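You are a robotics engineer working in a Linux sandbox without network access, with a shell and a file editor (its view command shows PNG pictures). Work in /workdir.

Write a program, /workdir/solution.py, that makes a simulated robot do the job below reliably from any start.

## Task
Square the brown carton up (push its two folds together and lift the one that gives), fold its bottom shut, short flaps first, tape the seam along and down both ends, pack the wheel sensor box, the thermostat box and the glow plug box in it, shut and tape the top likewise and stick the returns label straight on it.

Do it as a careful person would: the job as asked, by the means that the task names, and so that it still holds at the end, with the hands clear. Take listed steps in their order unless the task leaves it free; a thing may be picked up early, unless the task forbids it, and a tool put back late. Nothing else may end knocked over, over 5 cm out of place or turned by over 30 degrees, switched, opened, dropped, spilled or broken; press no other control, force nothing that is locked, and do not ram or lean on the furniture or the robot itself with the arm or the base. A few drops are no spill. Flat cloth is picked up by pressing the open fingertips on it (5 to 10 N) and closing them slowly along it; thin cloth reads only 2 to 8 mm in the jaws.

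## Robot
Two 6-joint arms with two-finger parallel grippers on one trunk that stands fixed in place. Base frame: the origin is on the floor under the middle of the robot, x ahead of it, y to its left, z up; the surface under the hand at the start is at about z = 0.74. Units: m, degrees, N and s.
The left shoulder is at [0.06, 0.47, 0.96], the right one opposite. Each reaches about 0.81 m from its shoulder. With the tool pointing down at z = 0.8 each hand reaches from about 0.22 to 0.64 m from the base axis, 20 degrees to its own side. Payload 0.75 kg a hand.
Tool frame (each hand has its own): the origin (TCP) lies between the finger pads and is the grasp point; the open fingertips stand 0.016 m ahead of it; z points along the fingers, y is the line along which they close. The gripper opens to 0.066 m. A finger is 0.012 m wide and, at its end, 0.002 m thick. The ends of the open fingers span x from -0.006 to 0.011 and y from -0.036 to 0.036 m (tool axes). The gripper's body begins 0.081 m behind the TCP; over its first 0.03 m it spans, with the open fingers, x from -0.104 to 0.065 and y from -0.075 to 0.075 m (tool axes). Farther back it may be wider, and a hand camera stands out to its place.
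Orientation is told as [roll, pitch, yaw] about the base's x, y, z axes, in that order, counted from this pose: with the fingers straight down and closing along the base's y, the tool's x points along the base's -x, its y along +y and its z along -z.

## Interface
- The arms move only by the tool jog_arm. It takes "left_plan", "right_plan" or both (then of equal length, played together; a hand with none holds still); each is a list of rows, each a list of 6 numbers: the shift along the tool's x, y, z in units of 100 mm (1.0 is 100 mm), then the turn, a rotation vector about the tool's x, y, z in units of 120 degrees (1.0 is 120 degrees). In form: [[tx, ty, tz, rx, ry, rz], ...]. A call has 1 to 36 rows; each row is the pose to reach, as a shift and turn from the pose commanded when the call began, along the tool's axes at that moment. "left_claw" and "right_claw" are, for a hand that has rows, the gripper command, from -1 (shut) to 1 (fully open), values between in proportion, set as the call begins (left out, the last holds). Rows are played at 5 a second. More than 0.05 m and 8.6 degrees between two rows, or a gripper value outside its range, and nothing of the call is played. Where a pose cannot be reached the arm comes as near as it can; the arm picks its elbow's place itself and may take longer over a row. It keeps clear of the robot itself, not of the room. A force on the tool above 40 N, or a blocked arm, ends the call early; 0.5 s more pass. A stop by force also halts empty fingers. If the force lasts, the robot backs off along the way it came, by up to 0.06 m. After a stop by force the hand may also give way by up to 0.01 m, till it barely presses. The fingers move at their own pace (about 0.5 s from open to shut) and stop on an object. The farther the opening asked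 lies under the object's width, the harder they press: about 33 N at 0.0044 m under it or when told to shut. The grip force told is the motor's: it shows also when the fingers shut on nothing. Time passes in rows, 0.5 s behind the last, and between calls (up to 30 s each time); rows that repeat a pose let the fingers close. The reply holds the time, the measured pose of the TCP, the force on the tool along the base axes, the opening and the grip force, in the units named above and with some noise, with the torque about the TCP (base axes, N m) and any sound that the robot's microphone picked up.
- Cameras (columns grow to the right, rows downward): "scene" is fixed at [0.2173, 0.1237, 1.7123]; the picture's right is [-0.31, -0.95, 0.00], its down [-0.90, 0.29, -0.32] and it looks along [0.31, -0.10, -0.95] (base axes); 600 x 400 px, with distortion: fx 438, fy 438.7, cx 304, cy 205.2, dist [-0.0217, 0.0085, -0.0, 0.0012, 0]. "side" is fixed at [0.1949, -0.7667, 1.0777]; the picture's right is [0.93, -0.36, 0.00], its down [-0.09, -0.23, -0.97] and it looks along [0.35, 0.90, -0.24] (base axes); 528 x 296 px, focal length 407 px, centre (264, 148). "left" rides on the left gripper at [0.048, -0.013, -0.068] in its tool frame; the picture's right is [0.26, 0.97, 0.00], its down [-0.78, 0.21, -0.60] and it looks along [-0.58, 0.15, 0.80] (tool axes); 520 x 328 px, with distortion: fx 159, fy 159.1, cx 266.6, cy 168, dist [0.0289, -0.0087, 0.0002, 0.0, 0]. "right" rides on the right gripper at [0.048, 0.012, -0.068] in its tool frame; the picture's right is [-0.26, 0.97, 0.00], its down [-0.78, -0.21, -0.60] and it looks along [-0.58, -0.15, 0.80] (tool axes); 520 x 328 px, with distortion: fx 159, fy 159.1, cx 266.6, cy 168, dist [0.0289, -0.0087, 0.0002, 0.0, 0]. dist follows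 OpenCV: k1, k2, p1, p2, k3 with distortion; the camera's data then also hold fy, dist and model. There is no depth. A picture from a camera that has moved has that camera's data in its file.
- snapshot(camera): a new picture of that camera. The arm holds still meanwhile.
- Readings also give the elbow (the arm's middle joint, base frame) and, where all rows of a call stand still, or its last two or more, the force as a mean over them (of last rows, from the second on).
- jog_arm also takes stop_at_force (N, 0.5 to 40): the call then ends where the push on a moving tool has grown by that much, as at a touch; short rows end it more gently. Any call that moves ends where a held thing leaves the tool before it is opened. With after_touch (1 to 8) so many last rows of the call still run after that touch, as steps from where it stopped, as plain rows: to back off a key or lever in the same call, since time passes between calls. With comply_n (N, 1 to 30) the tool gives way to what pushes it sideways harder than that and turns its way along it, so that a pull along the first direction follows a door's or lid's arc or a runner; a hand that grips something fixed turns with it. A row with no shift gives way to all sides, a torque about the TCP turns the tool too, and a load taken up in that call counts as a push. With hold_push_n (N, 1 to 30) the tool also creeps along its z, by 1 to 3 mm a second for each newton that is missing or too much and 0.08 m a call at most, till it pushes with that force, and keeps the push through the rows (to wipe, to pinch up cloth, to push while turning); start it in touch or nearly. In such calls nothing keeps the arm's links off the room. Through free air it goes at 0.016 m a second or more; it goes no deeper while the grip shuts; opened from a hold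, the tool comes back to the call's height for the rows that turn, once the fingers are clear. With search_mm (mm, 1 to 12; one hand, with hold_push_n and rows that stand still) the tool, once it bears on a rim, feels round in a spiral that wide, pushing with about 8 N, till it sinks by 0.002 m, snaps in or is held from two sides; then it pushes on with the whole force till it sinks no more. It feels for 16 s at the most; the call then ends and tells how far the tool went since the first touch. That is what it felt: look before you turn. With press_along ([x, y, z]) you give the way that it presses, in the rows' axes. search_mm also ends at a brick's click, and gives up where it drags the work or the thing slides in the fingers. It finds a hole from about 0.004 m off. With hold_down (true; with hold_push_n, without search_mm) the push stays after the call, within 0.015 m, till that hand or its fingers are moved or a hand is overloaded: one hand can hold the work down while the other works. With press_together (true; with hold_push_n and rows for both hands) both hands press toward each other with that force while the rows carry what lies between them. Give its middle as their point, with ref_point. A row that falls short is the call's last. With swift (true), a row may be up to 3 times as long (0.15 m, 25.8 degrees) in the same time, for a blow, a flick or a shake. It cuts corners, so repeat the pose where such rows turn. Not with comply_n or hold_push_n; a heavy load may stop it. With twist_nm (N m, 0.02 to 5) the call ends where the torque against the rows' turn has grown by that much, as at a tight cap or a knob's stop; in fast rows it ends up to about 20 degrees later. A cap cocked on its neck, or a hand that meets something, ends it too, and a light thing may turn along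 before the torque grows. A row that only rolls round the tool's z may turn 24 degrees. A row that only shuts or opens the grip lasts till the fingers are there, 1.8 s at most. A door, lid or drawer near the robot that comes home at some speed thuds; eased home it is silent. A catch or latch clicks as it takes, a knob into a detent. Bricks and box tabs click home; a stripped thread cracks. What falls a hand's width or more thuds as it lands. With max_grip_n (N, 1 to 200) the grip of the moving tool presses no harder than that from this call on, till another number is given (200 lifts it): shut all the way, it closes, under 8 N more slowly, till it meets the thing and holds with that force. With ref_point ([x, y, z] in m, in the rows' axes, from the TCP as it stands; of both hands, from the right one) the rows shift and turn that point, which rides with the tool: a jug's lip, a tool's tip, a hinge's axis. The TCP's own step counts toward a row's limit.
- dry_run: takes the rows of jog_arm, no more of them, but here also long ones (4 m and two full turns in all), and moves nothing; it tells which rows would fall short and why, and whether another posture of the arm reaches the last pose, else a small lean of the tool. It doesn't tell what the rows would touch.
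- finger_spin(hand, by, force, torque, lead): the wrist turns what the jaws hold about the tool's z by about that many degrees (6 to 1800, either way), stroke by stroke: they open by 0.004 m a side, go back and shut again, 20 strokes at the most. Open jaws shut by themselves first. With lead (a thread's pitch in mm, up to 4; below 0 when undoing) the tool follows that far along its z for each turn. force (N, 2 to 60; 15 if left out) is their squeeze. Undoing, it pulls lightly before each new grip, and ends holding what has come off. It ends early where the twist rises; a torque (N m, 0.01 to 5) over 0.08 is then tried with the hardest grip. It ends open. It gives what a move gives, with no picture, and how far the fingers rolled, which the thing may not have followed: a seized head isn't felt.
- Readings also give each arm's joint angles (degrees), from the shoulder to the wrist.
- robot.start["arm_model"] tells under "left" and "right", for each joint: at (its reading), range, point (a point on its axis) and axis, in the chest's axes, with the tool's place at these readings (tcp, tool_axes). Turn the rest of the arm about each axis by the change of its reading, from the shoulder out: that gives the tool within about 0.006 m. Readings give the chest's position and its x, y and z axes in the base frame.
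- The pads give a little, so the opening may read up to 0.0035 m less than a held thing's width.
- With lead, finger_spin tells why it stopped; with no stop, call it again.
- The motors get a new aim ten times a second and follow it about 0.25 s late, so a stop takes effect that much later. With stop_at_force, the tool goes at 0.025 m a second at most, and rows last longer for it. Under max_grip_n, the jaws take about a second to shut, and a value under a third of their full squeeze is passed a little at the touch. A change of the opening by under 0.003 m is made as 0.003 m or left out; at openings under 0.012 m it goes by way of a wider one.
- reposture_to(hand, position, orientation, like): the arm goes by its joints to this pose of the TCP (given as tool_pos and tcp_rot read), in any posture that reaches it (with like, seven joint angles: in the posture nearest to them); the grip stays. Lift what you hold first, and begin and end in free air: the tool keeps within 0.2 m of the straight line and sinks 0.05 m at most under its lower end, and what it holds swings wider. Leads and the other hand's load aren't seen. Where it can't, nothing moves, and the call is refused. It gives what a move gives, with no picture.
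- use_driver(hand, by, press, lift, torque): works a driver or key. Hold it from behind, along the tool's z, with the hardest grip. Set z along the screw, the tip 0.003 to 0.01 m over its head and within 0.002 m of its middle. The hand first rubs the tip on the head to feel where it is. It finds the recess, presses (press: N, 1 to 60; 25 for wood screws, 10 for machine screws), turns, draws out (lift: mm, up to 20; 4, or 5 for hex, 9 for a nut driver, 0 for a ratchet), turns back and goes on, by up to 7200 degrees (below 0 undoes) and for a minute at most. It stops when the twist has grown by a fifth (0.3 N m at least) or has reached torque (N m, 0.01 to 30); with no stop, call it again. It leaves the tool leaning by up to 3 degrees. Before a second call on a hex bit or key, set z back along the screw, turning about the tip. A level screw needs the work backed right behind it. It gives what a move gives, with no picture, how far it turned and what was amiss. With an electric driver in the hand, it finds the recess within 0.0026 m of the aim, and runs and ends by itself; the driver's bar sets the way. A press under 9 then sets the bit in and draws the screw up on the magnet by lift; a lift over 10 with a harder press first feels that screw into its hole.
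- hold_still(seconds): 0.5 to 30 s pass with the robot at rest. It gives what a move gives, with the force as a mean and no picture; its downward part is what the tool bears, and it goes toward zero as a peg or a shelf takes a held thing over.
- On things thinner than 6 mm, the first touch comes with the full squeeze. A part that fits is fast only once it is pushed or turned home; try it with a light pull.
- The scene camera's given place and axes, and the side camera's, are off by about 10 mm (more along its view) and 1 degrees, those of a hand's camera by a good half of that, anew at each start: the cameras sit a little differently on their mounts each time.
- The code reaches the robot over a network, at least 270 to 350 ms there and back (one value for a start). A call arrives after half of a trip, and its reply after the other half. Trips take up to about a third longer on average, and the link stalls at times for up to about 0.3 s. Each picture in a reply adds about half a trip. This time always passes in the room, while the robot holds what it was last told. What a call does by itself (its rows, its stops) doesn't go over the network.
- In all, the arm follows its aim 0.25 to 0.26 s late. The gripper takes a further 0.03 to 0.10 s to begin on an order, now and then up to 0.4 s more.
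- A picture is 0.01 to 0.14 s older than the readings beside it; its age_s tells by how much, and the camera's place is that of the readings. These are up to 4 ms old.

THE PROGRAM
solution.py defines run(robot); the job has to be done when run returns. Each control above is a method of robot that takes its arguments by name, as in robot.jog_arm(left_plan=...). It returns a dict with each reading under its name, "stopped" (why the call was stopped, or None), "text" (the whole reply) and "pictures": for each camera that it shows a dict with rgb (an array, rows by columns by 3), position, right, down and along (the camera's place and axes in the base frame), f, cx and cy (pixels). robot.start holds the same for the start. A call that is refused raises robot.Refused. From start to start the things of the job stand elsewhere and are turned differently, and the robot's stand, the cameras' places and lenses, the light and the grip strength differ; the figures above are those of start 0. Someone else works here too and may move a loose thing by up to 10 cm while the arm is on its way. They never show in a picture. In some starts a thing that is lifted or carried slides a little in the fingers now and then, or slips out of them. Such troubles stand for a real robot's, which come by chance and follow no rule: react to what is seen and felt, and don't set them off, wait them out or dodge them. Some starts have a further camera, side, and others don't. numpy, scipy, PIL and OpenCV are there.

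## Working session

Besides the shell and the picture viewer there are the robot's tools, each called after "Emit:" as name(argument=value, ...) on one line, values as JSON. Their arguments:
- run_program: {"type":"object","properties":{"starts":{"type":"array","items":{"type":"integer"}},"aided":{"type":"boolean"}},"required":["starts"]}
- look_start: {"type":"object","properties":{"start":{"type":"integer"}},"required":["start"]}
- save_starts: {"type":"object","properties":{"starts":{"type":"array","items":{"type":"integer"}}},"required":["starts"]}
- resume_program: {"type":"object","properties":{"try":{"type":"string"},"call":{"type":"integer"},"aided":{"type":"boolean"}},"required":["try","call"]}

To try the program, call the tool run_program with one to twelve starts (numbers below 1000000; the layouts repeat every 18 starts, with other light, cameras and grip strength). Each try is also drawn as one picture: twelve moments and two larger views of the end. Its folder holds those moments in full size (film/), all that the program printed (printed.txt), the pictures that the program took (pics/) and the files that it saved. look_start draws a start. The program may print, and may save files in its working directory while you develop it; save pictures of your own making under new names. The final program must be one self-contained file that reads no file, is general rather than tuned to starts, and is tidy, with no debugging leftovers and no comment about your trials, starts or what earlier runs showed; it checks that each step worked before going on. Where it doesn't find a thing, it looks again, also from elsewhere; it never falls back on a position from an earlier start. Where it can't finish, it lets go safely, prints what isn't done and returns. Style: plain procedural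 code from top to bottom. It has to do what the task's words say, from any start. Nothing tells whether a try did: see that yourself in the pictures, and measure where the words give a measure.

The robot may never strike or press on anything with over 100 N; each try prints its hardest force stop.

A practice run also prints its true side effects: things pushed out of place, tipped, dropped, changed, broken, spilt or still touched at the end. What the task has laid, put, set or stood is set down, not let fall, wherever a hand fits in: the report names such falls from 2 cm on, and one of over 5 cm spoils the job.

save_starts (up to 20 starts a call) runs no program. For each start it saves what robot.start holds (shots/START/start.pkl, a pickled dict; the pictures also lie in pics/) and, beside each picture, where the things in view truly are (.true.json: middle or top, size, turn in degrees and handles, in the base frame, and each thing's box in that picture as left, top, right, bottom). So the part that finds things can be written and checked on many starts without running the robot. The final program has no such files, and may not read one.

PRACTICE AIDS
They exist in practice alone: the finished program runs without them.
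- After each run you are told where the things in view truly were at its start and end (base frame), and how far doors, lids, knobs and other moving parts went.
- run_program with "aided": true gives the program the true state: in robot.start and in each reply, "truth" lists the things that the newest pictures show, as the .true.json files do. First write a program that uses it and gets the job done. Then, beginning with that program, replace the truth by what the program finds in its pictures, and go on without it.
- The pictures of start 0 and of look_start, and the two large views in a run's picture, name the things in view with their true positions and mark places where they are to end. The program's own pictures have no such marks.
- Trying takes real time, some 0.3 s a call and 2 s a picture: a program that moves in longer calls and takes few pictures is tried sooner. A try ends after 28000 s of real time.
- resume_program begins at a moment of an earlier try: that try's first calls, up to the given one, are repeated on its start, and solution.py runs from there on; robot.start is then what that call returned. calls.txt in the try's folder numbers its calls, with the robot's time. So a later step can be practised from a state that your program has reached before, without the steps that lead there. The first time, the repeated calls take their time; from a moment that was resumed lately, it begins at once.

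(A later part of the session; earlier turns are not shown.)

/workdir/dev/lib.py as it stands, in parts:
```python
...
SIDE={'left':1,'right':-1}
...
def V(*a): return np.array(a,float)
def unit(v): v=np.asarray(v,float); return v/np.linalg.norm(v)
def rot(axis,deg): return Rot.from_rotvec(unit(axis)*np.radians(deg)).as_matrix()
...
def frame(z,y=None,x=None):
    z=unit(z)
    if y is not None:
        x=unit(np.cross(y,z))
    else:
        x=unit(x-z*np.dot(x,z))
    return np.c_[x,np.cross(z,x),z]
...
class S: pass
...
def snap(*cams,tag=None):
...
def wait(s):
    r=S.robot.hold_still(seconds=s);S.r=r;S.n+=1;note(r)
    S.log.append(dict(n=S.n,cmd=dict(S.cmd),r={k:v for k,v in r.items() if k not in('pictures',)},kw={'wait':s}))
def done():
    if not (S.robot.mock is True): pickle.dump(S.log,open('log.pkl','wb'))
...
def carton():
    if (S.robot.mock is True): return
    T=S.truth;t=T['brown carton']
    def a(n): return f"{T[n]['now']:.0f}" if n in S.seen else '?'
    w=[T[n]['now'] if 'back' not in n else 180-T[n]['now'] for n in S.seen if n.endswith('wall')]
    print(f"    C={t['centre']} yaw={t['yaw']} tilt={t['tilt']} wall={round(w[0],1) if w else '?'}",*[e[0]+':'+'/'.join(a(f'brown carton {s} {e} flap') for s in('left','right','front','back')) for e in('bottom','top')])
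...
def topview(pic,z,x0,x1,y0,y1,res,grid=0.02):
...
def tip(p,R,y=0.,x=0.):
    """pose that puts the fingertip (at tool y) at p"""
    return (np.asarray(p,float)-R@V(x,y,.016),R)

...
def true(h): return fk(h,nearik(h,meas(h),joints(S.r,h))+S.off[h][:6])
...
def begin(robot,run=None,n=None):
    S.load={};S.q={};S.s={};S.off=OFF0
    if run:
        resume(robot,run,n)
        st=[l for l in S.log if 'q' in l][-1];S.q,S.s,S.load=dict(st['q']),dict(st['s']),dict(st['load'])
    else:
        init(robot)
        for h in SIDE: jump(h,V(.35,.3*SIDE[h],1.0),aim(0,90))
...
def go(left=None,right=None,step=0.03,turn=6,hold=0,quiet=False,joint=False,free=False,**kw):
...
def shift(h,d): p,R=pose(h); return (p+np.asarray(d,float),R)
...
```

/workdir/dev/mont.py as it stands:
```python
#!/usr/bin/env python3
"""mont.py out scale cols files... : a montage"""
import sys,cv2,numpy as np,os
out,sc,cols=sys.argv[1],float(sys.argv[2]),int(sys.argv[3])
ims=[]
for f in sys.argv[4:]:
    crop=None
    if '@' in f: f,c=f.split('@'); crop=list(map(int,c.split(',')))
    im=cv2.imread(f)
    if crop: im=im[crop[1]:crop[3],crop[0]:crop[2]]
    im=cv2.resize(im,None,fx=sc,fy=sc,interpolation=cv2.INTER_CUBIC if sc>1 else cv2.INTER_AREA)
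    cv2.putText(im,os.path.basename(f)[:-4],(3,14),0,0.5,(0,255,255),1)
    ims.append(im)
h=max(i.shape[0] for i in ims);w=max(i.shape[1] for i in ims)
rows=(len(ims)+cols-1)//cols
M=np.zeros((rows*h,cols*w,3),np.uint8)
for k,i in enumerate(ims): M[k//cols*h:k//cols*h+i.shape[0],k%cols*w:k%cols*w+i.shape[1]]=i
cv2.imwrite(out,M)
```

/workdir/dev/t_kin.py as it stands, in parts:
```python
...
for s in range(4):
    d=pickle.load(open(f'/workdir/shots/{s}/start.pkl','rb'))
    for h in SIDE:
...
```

Emit:
resume_program(try="022_start0", call=27, aided=true)

```text
start 0: the program ran to its end; ended at 192 s after 17 calls; force stops 1, the hardest at 40 N; side effects: none; picture: runs/023_start0/film.png
truly, at the start (base frame, m): brown carton middle [0.48, 0.065, 0.742], turned -90.0 degrees; wheel sensor box middle [0.374, 0.247, 0.758], turned -176.0 degrees; brown carton inside top [0.435, 0.065, 0.828], turned -90.0 degrees; thermostat box middle [0.511, 0.342, 0.76], turned -53.0 degrees; glow plug box middle [0.623, 0.282, 0.754], turned 59.0 degrees; returns label middle [0.405, -0.33, 0.815], turned -90.0 degrees; brown carton back bottom flap middle [0.386, -0.105, 0.752], turned to 0.0 degrees (shut 90.0, open 0.0); brown carton right bottom flap middle [0.39, -0.14, 0.745], turned to -0.0 degrees (shut 90.0, open 0.0); brown carton front bottom flap middle [0.386, 0.065, 0.742], turned to 0.0 degrees (shut 90.0, open 0.0); brown carton back wall middle [0.48, -0.105, 0.752], turned to 178.0 degrees (shut 90.0, open 0.0); brown carton left bottom flap middle [0.39, 0.1, 0.749], turned to 0.0 degrees (shut 90.0, open 0.0); brown carton left wall middle [0.48, 0.1, 0.749], turned to 2.0 degrees (shut 90.0, open 0.0); brown carton back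 top flap middle [0.574, -0.105, 0.752], turned to 0.0 degrees (shut 90.0, open 0.0); brown carton right top flap middle [0.57, -0.14, 0.745], turned to -0.0 degrees (shut 90.0, open 0.0); brown carton front top flap middle [0.574, 0.065, 0.742], turned to 0.0 degrees (shut 90.0, open 0.0); brown carton left top flap middle [0.57, 0.1, 0.749], turned to 0.0 degrees (shut 90.0, open 0.0)
truly, at the end (base frame, m): brown carton middle [0.512, 0.134, 0.742], turned -92.0 degrees; wheel sensor box middle [0.375, 0.301, 0.758], turned -171.0 degrees; brown carton inside top [0.467, 0.135, 0.828], turned -92.0 degrees; thermostat box middle [0.511, 0.342, 0.76], turned -53.0 degrees; glow plug box middle [0.63, 0.327, 0.754], turned 62.0 degrees; returns label middle [0.405, -0.33, 0.815], turned -90.0 degrees; brown carton front bottom flap middle [0.418, 0.137, 0.742], turned to 0.1 degrees (shut 90.0, open 0.0); brown carton right bottom flap middle [0.418, 0.022, 0.828], turned to 1.5 degrees (shut 90.0, open 0.0); brown carton right wall middle [0.507, 0.017, 0.829], turned to 93.2 degrees (shut 90.0, open 0.0); brown carton back bottom flap middle [0.419, 0.147, 0.916], turned to -1.2 degrees (shut 90.0, open 0.0); label feeder middle [0.431, -0.33, 0.777], turned -90.0 degrees; brown carton right top flap middle [0.597, 0.013, 0.828], turned to -0.0 degrees (shut 90.0, open 0.0); brown carton left bottom flap middle [0.427, 0.263, 0.829], turned to 1.4 degrees (shut 90.0, open 0.0); brown carton back wall middle [0.512, 0.143, 0.915], turned to 86.8 degrees (shut 90.0, open 0.0); brown carton front top flap middle [0.606, 0.13, 0.742], turned to 0.1 degrees (shut 90.0, open 0.0); brown carton left wall middle [0.517, 0.26, 0.828], turned to 93.2 degrees (shut 90.0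, open 0.0)
truly, parts that move: brown carton back bottom flap turns from 90 (shut) to 0 (open) degrees: 0 at the start, -1.2 to 0.2 on the way, -1.2 at the end; brown carton right bottom flap turns from 90 (shut) to 0 (open) degrees: -0 at the start, -0 to 2.4 on the way, 1.5 at the end; brown carton front bottom flap turns from 90 (shut) to 0 (open) degrees: 0 at the start, -0.3 to 0.7 on the way, 0.1 at the end; brown carton back wall turns from 90 (shut) to 0 (open) degrees: 178 at the start, 45 to 178 on the way, 86.8 at the end; brown carton left bottom flap turns from 90 (shut) to 0 (open) degrees: 0 at the start, -0.8 to 3 on the way, 1.4 at the end; brown carton left wall turns from 90 (shut) to 0 (open) degrees: 2 at the start, 2 to 135 on the way, 93.2 at the end; brown carton back top flap turns from 90 (shut) to 0 (open) degrees: 0 at the start, -1.4 to 0 on the way, -1.2 at the end; brown carton right top flap turns from 90 (shut) to 0 (open) degrees: -0 at the start, -0 to -0 on the way, -0 at the end
    C=[0.492, 0.089, 0.742] yaw=-89.0 tilt=0 wall=124.8 b:3/2/0/-0 t:?/-0/0/-0
    C=[0.492, 0.089, 0.742] yaw=-89.0 tilt=0 wall=73.7 b:1/1/-0/-0 t:?/-0/0/?
[31] r p=[0.446 -0.049 0.9 ] e=[0.5 0.1 0.2] a=0.3 F=[-0 -0 -0] o=0.0
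    C=[0.492, 0.089, 0.742] yaw=-89.0 tilt=0 wall=90.5 b:1/1/-0/-0 t:?/-0/0/-1
    C=[0.492, 0.089, 0.742] yaw=-89.0 tilt=0 wall=73.7 b:1/1/-0/-0 t:?/-0/0/?
[33] r p=[0.445 0.038 0.874] e=[-0.3 0.1 1 ] a=0.4 F=[-1 -1 3] o=0.0
    C=[0.492, 0.089, 0.742] yaw=-89.0 tilt=0 wall=126.0 b:2/1/-0/-0 t:?/-0/0/-1
    C=[0.492, 0.089, 0.742] yaw=-89.0 tilt=0 wall=74.6 b:1/1/-0/-0 t:?/-0/0/?
[35] r p=[0.451 0.053 0.855] e=[6 1.8 21.5] a=1.9 F=[-7 -11 15] o=0.0
    C=[0.495, 0.092, 0.742] yaw=-89.0 tilt=0 wall=135.0 b:2/1/-0/-0 t:?/-0/0/-1
    C=[0.495, 0.092, 0.742] yaw=-89.0 tilt=0 wall=84.5 b:1/1/-0/-0 t:?/-0/0/?
[37] r p=[0.456 0.062 0.851] e=[11.2 11.7 54.4] a=5.0 F=[-6 -9 24] o=0.0
    C=[0.503, 0.106, 0.742] yaw=-87.0 tilt=0 wall=135.0 b:3/1/0/-0 t:?/-0/0/-1
    C=[0.5, 0.112, 0.742] yaw=-89.0 tilt=0 wall=90.7 b:1/1/0/-0 t:?/-0/0/?
[39] r p=[0.461 0.068 0.839] e=[0 0 0] a=0.0 F=[-4 -4 -2] o=0.0
     ['stopped in row 33 (right hand): the force on the tool passed its limit at 40 N (the readings are from after the stop); the commanded pose is now the m']
    C=[0.516, 0.122, 0.742] yaw=-90.0 tilt=0 wall=134.9 b:2/2/0/-1 t:?/-0/0/-1
    C=[0.512, 0.134, 0.742] yaw=-92.0 tilt=0 wall=93.2 b:1/2/0/-1 t:?/-0/0/?
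    C=[0.512, 0.134, 0.742] yaw=-92.0 tilt=0 wall=93.2 b:1/2/0/-1 t:?/-0/0/?
```

```bash
cd /workdir
ls runs/00[2-5]*/s*.png runs/009*/s*.png | tr '\n' ' '; tail -3 runs/023_start0/calls.txt
```

```text
runs/003_start0/s003_right_gun.png runs/003_start0/s005_right_gun.png runs/003_start0/s007_right_gun.png runs/003_start0/s009_right_gun.png runs/003_start0/s011_right_gun.png runs/003_start0/s013_right_gun.png runs/003_start0/s015_right_gun.png runs/003_start0/s017_right_feed.png runs/003_start0/s019_right_feed.png runs/003_start0/s021_right_leaf.png runs/003_start0/s023_right_leaf.png runs/003_start0/s025_right_leaf.png runs/003_start0/s027_right_hand.png runs/003_start0/s028_side_hand.png runs/003_start0/s030_right_hand.png runs/003_start0/s031_side_hand.png runs/003_start0/s033_right_hand.png runs/003_start0/s034_side_hand.png runs/003_start0/s035_left_hand.png runs/004_start0/s003_right_gun.png runs/004_start0/s005_right_gun.png runs/004_start0/s007_right_gun.png runs/004_start0/s009_right_gun.png runs/004_start0/s011_right_gun.png runs/004_start0/s013_right_gun.png runs/004_start0/s015_right_gun.png runs/004_start0/s017_right_feed.png runs/004_start0/s019_right_feed.png runs/005_start0/s003_right_hand.png runs/005_start0/s005_right_hand.png runs/005_start0/s006_left_hand.png runs/005_start0/s008_right_hand.png runs/005_start0/s010_right_hand.png runs/005_start0/s017_scene.png runs/005_start0/s018_side.png runs/005_start0/s019_left.png runs/005_start0/s020_right.png 42 190.6 s hold_still
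43 191.1 s snapshot
44 191.7 s snapshotls: cannot access 'runs/009*/s*.png': No such file or directory
```

```bash
cd /workdir; python3 dev/mont.py v/a.png 1 3 runs/004_start0/s0{03,05,07,09,11,13,15}*.png runs/003_start0/s0{03,28}*.png
```

```text
(no output)
```

View /workdir/v/a.png

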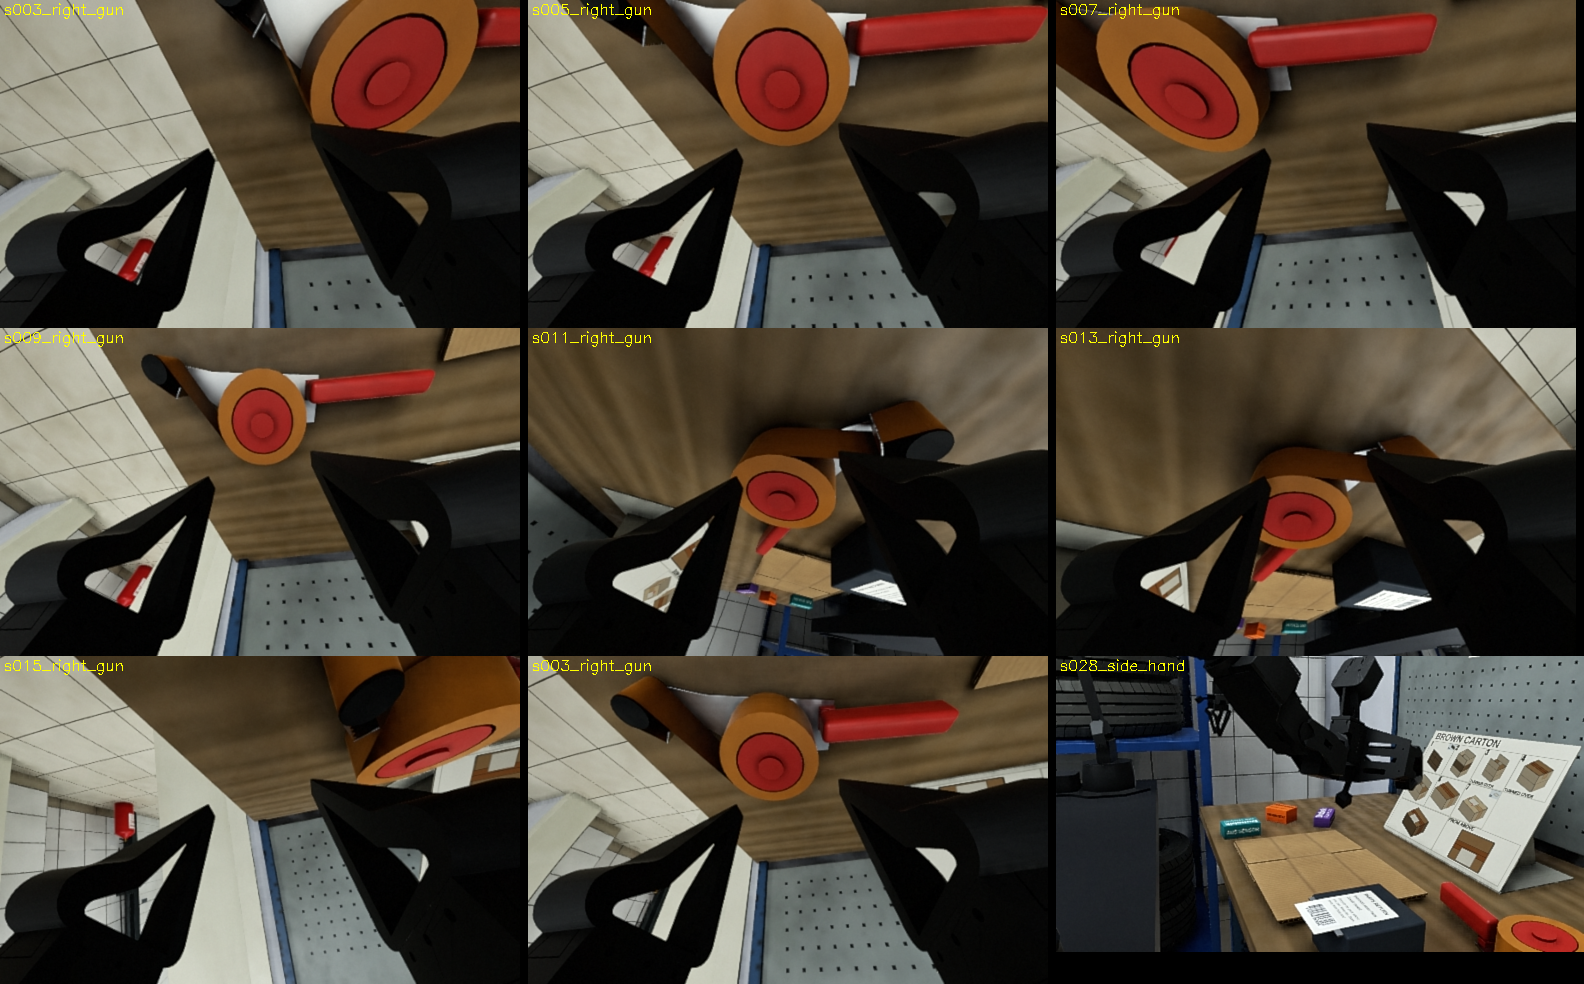

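```bash
cd /workdir
cat >> dev/lib.py <<'E'
def box(default=None):
    """true carton frame: centre, columns (up, long, F->B)"""
    if S.robot.mock is True: return default
    T=S.truth
    w=[n for n in S.seen if n.endswith(' wall')][0];u=-unit(T[w]['axis'])
    n=[n for n in S.seen if 'flap' in n and('front' in n or 'back' in n)][0]
    d=unit(T[n]['axis'])*(1 if ('front' in n)==('bottom' in n) else -1)
    e=unit(np.cross(u,d));return V(*T['brown carton']['centre'])+e*.0868,np.c_[u,np.cross(e,u),e]
E
cat > solution.py <<'E'
import sys; sys.path.insert(0,'/workdir/dev')
from lib import *
def run(robot):
    begin(robot,'022_start0',21)
    RR=frame(-Z,x=-Y)
    snap('scene')
    H=V(.41,-.032,.7437)
    def arc(a,into=.003):
        t=np.interp(a,(0,20,60,90,130,170),(3,15,50,55,55,45))
        d=rot(X,-a)@V(0,-.167,-.004)+rot(X,-max(a,90-t))@V(0,np.interp(a,(2,15),(.003,.015)),into)
        return tip(H+d+X*.035,rot(X,t)@RR,0,-.006)
    def way(a,b): return [arc(t) for t in np.linspace(a,b,int(abs(a-b)/4)+2)]
    go(right=way(90,133),quiet=True);wait(20);carton()
    go(right=way(133,70),quiet=True);carton()
    go(left=[shift('left',V(0,0,.025)),shift('left',V(-.04,0,.06))],quiet=True)
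    c,A=box((V(.492,.089,.828),np.eye(3)));print(c,A)
    def sq(c,A,turn,gap,tilt):
        o={}
        for h,s in SIDE.items():
            d=A[:,1]*s;R=rot(A[:,1],turn)@frame(-d,x=-Z)@rot(Y,tilt)
            o[h]=tip(c+d*(.1237+gap),R,0,np.clip(-tilt*.002,-.006,.006))
        return o
    def both(ps,**k): return go(left=[p['left'] for p in ps],right=[p['right'] for p in ps],**k)
    go(left=(V(.28,.2,1.0),None),quiet=True)
    both([sq(c+Z*.1,A,0,.06,35)],joint=True,left_claw=1,right_claw=1,quiet=True)
    both([sq(c,A,0,.012,35)],free=True,quiet=True)
    both([sq(c,A,0,-.009,35)],step=.005);snap('side');carton()
    c2=V(.43,.0,.93);A2=np.eye(3)
    both([sq(c+Z*.03,A,0,-.009,30),sq(c2,A2,0,-.009,0)],step=.015);carton()
    both([sq(c2,A2,t,-.009,0) for t in(30,60,90)]);snap('side');carton()
    c2=V(.43,0,.876)
    both([sq(c2,A2,90,-.009,0)],step=.008);carton()
    both([sq(c2,A2,90,.02,0)],step=.005,free=True);snap('side','scene');carton()
    c,A=box((c2,rot(Y,90)));print(c,A)
    def fl(a,off=0):
        o={}
        for h,s in SIDE.items():
            d=A[:,1]*s;R=frame(-d-Z*1.2,x=d-Z);f=Z*np.cos(np.radians(a))-d*np.sin(np.radians(a));n=d*np.cos(np.radians(a))+Z*np.sin(np.radians(a))
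            o[h]=tip(c+Z*.0465+d*.118+f*.06+n*(.004+off),R)
        return o
    both([sq(c+Z*.1,A2,90,.05,0)],quiet=True)
    both([fl(0,.03)],joint=True,left_claw=-1,right_claw=-1,quiet=True,free=True)
    last=0
    for a in(30,60,90,105,120,135):
        both([fl(t) for t in np.arange(last,a+1,5)]);carton()
        last=max(0,a-70)
        both([fl(t) for t in np.arange(a,last-1,-10)],quiet=True);carton()
    snap('side')
    done()
E
python3 dev/mock.py | grep -v '^\[\|tips'
```

```text
 [0. 1. 0.]
 [0. 0. 1.]]
!!! joint limit left [  68.4157  -21.5229  138.6462  -58.4552   36.5222 -188.4693]
MOCK joint limit left [  69.  -17.  139.  -65.   35. -180.]
MOCK joint limit left [  68.  -23.  139.  -58.   37. -189.]
!!! joint limit left [  68.4157  -21.5229  138.6462  -58.4552   36.5222 -188.4693]
MOCK joint limit left [  67.  -21.  138.  -56.   37. -187.]
MOCK joint limit left [  66.  -20.  136.  -54.   38. -186.]
MOCK joint limit left [  63.  -18.  135.  -50.   39. -183.]
MOCK joint limit left [  61.  -17.  134.  -45.   40. -181.]
MOCK joint limit left [  59.  -15.  132.  -41.   41. -179.]
MOCK joint limit left [  56.  -13.  131.  -37.   42. -176.]
 [ 0.  1.  0.]
 [-1.  0.  0.]]
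```

```bash
cd /workdir; sed -i 's/V(.28,.2,1.0),None/V(.31,.08,.97),aim(-50,45,-50)/' solution.py; python3 dev/mock.py | grep -v '^ *\[\|tips'
```

```text
!!! joint limit left [  60.1636   -0.6552  120.3222  -23.4972   15.8284 -281.8109]
MOCK joint limit left [  66.    8.  125.  -90.   17. -188.]
MOCK joint limit left [  64.    5.  124.  -78.   14. -207.]
MOCK joint limit left [  63.    2.  123.  -61.   13. -231.]
MOCK joint limit left [  61.   -1.  121.  -41.   14. -258.]
MOCK joint limit left [  60.   -3.  120.  -23.   16. -282.]
!!! joint limit left [  60.1636   -0.6552  120.3222  -23.4972   15.8284 -281.8109]
MOCK joint limit left [  59.   -1.  119.  -22.   17. -278.]
MOCK joint limit left [  58.    0.  119.  -20.   18. -276.]
MOCK joint limit left [  57.    1.  118.  -19.   19. -272.]
MOCK joint limit left [  56.    1.  118.  -17.   20. -270.]
MOCK joint limit left [  55.    2.  118.  -15.   21. -267.]
MOCK joint limit left [  54.    2.  117.  -14.   22. -264.]
MOCK joint limit left [  52.    2.  117.  -12.   23. -261.]
MOCK joint limit left [  51.    3.  116.  -11.   24. -258.]
MOCK joint limit left [  50.    3.  116.   -9.   25. -255.]
MOCK joint limit left [  49.    4.  116.   -7.   26. -252.]
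MOCK joint limit left [  48.    4.  115.   -6.   27. -249.]
MOCK joint limit left [  47.    5.  115.   -4.   28. -246.]
MOCK joint limit left [  46.    5.  114.   -3.   29. -243.]
MOCK joint limit left [  45.    5.  114.   -1.   30. -240.]
MOCK joint limit left [  44.    6.  114.    0.   31. -237.]
MOCK joint limit left [  43.    6.  113.    2.   32. -234.]
MOCK joint limit left [  42.    7.  113.    4.   33. -231.]
MOCK joint limit left [  41.    7.  113.    5.   34. -228.]
MOCK joint limit left [  39.    8.  112.    7.   35. -225.]
MOCK joint limit left [  38.    8.  112.    9.   36. -222.]
MOCK joint limit left [  37.    9.  111.   10.   37. -219.]
MOCK joint limit left [  36.    9.  111.   12.   38. -216.]
MOCK joint limit left [  35.    9.  111.   13.   39. -213.]
MOCK joint limit left [  34.   10.  110.   15.   40. -210.]
MOCK joint limit left [  33.   10.  110.   16.   41. -207.]
MOCK joint limit left [  32.   11.  109.   18.   42. -204.]
MOCK joint limit left [  31.   11.  109.   20.   43. -201.]
MOCK joint limit left [  30.   12.  109.   21.   43. -198.]
MOCK joint limit left [  29.   12.  108.   23.   44. -195.]
MOCK joint limit left [  28.   13.  108.   24.   45. -192.]
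MOCK joint limit left [  27.   13.  107.   26.   46. -189.]
MOCK joint limit left [  25.   13.  107.   28.   47. -186.]
MOCK joint limit left [  24.   14.  107.   29.   48. -183.]
MOCK joint limit left [  23.   14.  106.   31.   49. -180.]
MOCK joint limit left [  22.   15.  106.   32.   50. -177.]
```

Emit:
resume_program(try="022_start0", call=21, aided=true)

```text
start 0: the program crashed; ended at 123 s after 19 calls; force stops 1, the hardest at 40 N; side effects: none; picture: runs/024_start0/film.png
truly, at the start (base frame, m): brown carton middle [0.48, 0.065, 0.742], turned -90.0 degrees; wheel sensor box middle [0.374, 0.247, 0.758], turned -176.0 degrees; brown carton inside top [0.435, 0.065, 0.828], turned -90.0 degrees; thermostat box middle [0.511, 0.342, 0.76], turned -53.0 degrees; glow plug box middle [0.623, 0.282, 0.754], turned 59.0 degrees; returns label middle [0.405, -0.33, 0.815], turned -90.0 degrees; brown carton back bottom flap middle [0.386, -0.105, 0.752], turned to 0.0 degrees (shut 90.0, open 0.0); brown carton right bottom flap middle [0.39, -0.14, 0.745], turned to -0.0 degrees (shut 90.0, open 0.0); brown carton front bottom flap middle [0.386, 0.065, 0.742], turned to 0.0 degrees (shut 90.0, open 0.0); brown carton back wall middle [0.48, -0.105, 0.752], turned to 178.0 degrees (shut 90.0, open 0.0); brown carton left bottom flap middle [0.39, 0.1, 0.749], turned to 0.0 degrees (shut 90.0, open 0.0); brown carton left wall middle [0.48, 0.1, 0.749], turned to 2.0 degrees (shut 90.0, open 0.0); brown carton back top flap middle [0.574, -0.105, 0.752], turned to 0.0 degrees (shut 90.0, open 0.0); brown carton right top flap middle [0.57, -0.14, 0.745], turned to -0.0 degrees (shut 90.0, open 0.0); brown carton front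 top flap middle [0.574, 0.065, 0.742], turned to 0.0 degrees (shut 90.0, open 0.0); brown carton left top flap middle [0.57, 0.1, 0.749], turned to 0.0 degrees (shut 90.0, open 0.0)
truly, at the end (base frame, m): brown carton middle [0.586, 0.14, 0.742], turned -115.0 degrees; wheel sensor box middle [0.373, 0.267, 0.758], turned -176.0 degrees; brown carton inside top [0.545, 0.159, 0.828], turned -115.0 degrees; thermostat box middle [0.506, 0.356, 0.76], turned -38.0 degrees; glow plug box middle [0.659, 0.367, 0.754], turned 63.0 degrees; returns label middle [0.405, -0.33, 0.815], turned -90.0 degrees; brown carton back top flap middle [0.61, -0.032, 0.833], turned to -0.9 degrees (shut 90.0, open 0.0); brown carton back wall middle [0.525, 0.007, 0.833], turned to 149.3 degrees (shut 90.0, open 0.0); brown carton right wall middle [0.505, -0.036, 0.786], turned to 30.7 degrees (shut 90.0, open 0.0); brown carton left bottom flap middle [0.524, 0.221, 0.789], turned to -0.7 degrees (shut 90.0, open 0.0); brown carton back bottom flap middle [0.44, 0.047, 0.831], turned to 1.7 degrees (shut 90.0, open 0.0); brown carton left wall middle [0.606, 0.184, 0.789], turned to 30.7 degrees (shut 90.0, open 0.0); brown carton right bottom flap middle [0.423, 0.001, 0.785], turned to -0.1 degrees (shut 90.0, open 0.0); brown carton front top flap middle [0.671, 0.101, 0.742], turned to 0.9 degrees (shut 90.0, open 0.0); brown carton left top flap middle [0.688, 0.146, 0.788], turned to 0.6 degrees (shut 90.0, open 0.0); brown carton front bottom flap middle [0.501, 0.179, 0.743], turned to 1.0 degrees (shut 90.0, open 0.0)
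truly, parts that move: brown carton back bottom flap turns from 90 (shut) to 0 (open) degrees: 0 at the start, -0.5 to 1.8 on the way, 1.7 at the end; brown carton right bottom flap turns from 90 (shut) to 0 (open) degrees: -0 at the start, -0.1 to 2.4 on the way, -0.1 at the end; brown carton front bottom flap turns from 90 (shut) to 0 (open) degrees: 0 at the start, 0 to 6.5 on the way, 1 at the end; brown carton back wall turns from 90 (shut) to 0 (open) degrees: 178 at the start, 45.4 to 178 on the way, 149.3 at the end; brown carton left bottom flap turns from 90 (shut) to 0 (open) degrees: 0 at the start, -4.8 to 2.8 on the way, -0.7 at the end; brown carton left wall turns from 90 (shut) to 0 (open) degrees: 2 at the start, 2 to 134.6 on the way, 30.7 at the end; brown carton back top flap turns from 90 (shut) to 0 (open) degrees: 0 at the start, -1.2 to 0 on the way, -0.9 at the end; brown carton right top flap turns from 90 (shut) to 0 (open) degrees: -0 at the start, -0 to 2.2 on the way, 1 at the end
er); short by 0.011 m and 3.0 degrees)']
!!! joint limit left [  66.7052   11.5704  125.6874  -97.9777   19.7019 -175.7625]
[30] l p=[0.496 0.217 0.908] e=[0 0 0] a=0.0 F=[1 -3 0] o=65.8 r p=[0.494 -0.067 0.832] e=[0 0 0] a=0.0 F=[7 5 -8] o=66.1
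     ['stopped in row 4 (left hand): the force on the tool passed its limit at 40 N (the readings are from after the stop); the commanded pose is now the mea']
[31] l p=[0.496 0.222 0.848] e=[5 2.2 15 ] a=1.7 F=[1 -2 3] o=66.1 r p=[0.498 -0.042 0.855] e=[4.6 0.1 21.6] a=1.3 F=[1 -1 -2] o=66.1
    C=[0.619, 0.192, 0.777] yaw=-119.0 tilt=15 wall=20.4 b:-5/0/6/1 t:1/2/?/-1
[33] l p=[0.434 0.135 0.94 ] e=[4.2 4.7 9.8] a=1.0 F=[0 0 -0] o=66.1 r p=[0.432 -0.131 0.955] e=[1.9 -0.6 24.9] a=2.2 F=[-0 1 0] o=66.1
    C=[0.585, 0.14, 0.742] yaw=-114.0 tilt=0 wall=50.6 b:-1/0/1/1 t:?/1/?/-1
[34] l p=[0.433 0.135 0.938] e=[3.1 4.3 8.5] a=0.9 F=[-0 -0 -2] o=66.1 r p=[0.432 -0.133 0.957] e=[1.8 -2.3 27.3] a=2.9 F=[-2 -2 0] o=66.1
    C=[0.585, 0.14, 0.742] yaw=-114.0 tilt=0 wall=50.6 b:-1/0/1/1 t:?/1/?/-1
[36] l p=[0.433 0.134 0.887] e=[2.6 3.5 11.4] a=1.0 F=[-1 0 1] o=65.8 r p=[0.435 -0.132 0.901] e=[4.7 -0.9 24.9] a=2.4 F=[0 -0 0] o=66.1
    C=[0.585, 0.14, 0.742] yaw=-115.0 tilt=0 wall=31.1 b:-1/-0/1/2 t:?/1/?/-1
[37] l p=[0.435 0.164 0.887] e=[4.5 4.4 11.4] a=1.0 F=[-1 0 0] o=66.1 r p=[0.433 -0.159 0.9 ] e=[3.4 0.7 24.4] a=2.4 F=[-0 1 -1] o=66.1
    C=[0.586, 0.14, 0.742] yaw=-115.0 tilt=0 wall=30.7 b:-1/-0/1/2 t:1/?/?/-1
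[0.586  0.14   0.8288] [[ 0.908   0.4191  0.    ]
 [-0.4191  0.908   0.    ]
 [-0.     -0.      1.    ]]
Traceback (most recent call last):
  File "solution.py", line 42, in run
    both([fl(0,.03)],joint=True,left_claw=-1,right_claw=-1,quiet=True,free=True)
    ~~~~^^^^^^^^^^^^^^^^^^^^^^^^^^^^^^^^^^^^^^^^^^^^^^^^^^^^^^^^^^^^^^^^^^^^^^^^
  File "solution.py", line 23, in both
    def both(ps,**k): return go(left=[p['left'] for p in ps],right=[p['right'] for p in ps],**k)
                             ~~^^^^^^^^^^^^^^^^^^^^^^^^^^^^^^^^^^^^^^^^^^^^^^^^^^^^^^^^^^^^^^^^^
  File "/workdir/dev/lib.py", line 242, in go
    ends={h:ik(h,*nx[h],Q[h][-1][4]<0)-S.off[h][:6] for h in way}
            ~~~~~~~~~~~~~~~~~~~~~~~~~~^~~~~~~~~~~~~
TypeError: unsupported operand type(s) for -: 'NoneType' and 'float'
```

```bash
cd /workdir; cp solution.py dev/e_turn.py; python3 - <<'E'
import sys,json,glob; sys.path.insert(0,'/workdir/dev')
from lib import *
ims=[]
for s in(3,6,7,8,11,14):
    st=pickle.load(open(f'shots/{s}/start.pkl','rb'))
    im=topview(st['pictures']['scene'],.745,.1,.95,-.62,.62,.0024,.1);cv2.putText(im,str(s),(40,40),0,1,(255,255,0),2);ims.append(im)
    T={}
    for f in glob.glob(f'shots/{s}/pics/*.true.json'):
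        for t in json.load(open(f))['things']:
            if 'yaw' in t and 'centre' in t: T[t['name']]=t
    print(s,*[f"{n.split()[-2][:5]} {t['centre'][:2]} {t['yaw']:.0f};" for n,t in sorted(T.items())])
cv2.imwrite('v/a.png',np.vstack([np.hstack(ims[:3]),np.hstack(ims[3:])]))
E
```

```text
3 brown [0.342, 0.123] -70; plug [0.497, 0.391] 172; retur [0.278, -0.364] -80; therm [0.281, 0.35] -110; senso [0.54, 0.288] -61;
6 brown [0.431, 0.033] -82; plug [0.68, 0.249] 13; label [0.456, -0.34] -77; retur [0.43, -0.346] -77; therm [0.494, 0.259] -63; senso [0.364, 0.289] 73;
7 brown [0.455, 0.062] -83; plug [0.413, 0.416] 74; label [0.336, -0.368] -94; retur [0.31, -0.367] -94; therm [0.455, 0.26] -87; senso [0.353, 0.289] 137;
8 plug [0.477, 0.395] 152; retur [0.416, -0.338] -116; therm [0.605, 0.369] 118; senso [0.354, 0.37] -91;
11 brown [0.383, 0.058] -67; plug [0.406, 0.43] 145; retur [0.309, -0.347] -80; therm [0.401, 0.259] -73; senso [0.275, 0.307] -81;
14 brown [0.471, 0.049] -95; plug [0.532, 0.361] -124; label [0.441, -0.322] -92; retur [0.415, -0.321] -92; therm [0.42, 0.247] 171; senso [0.401, 0.359] -11;
```

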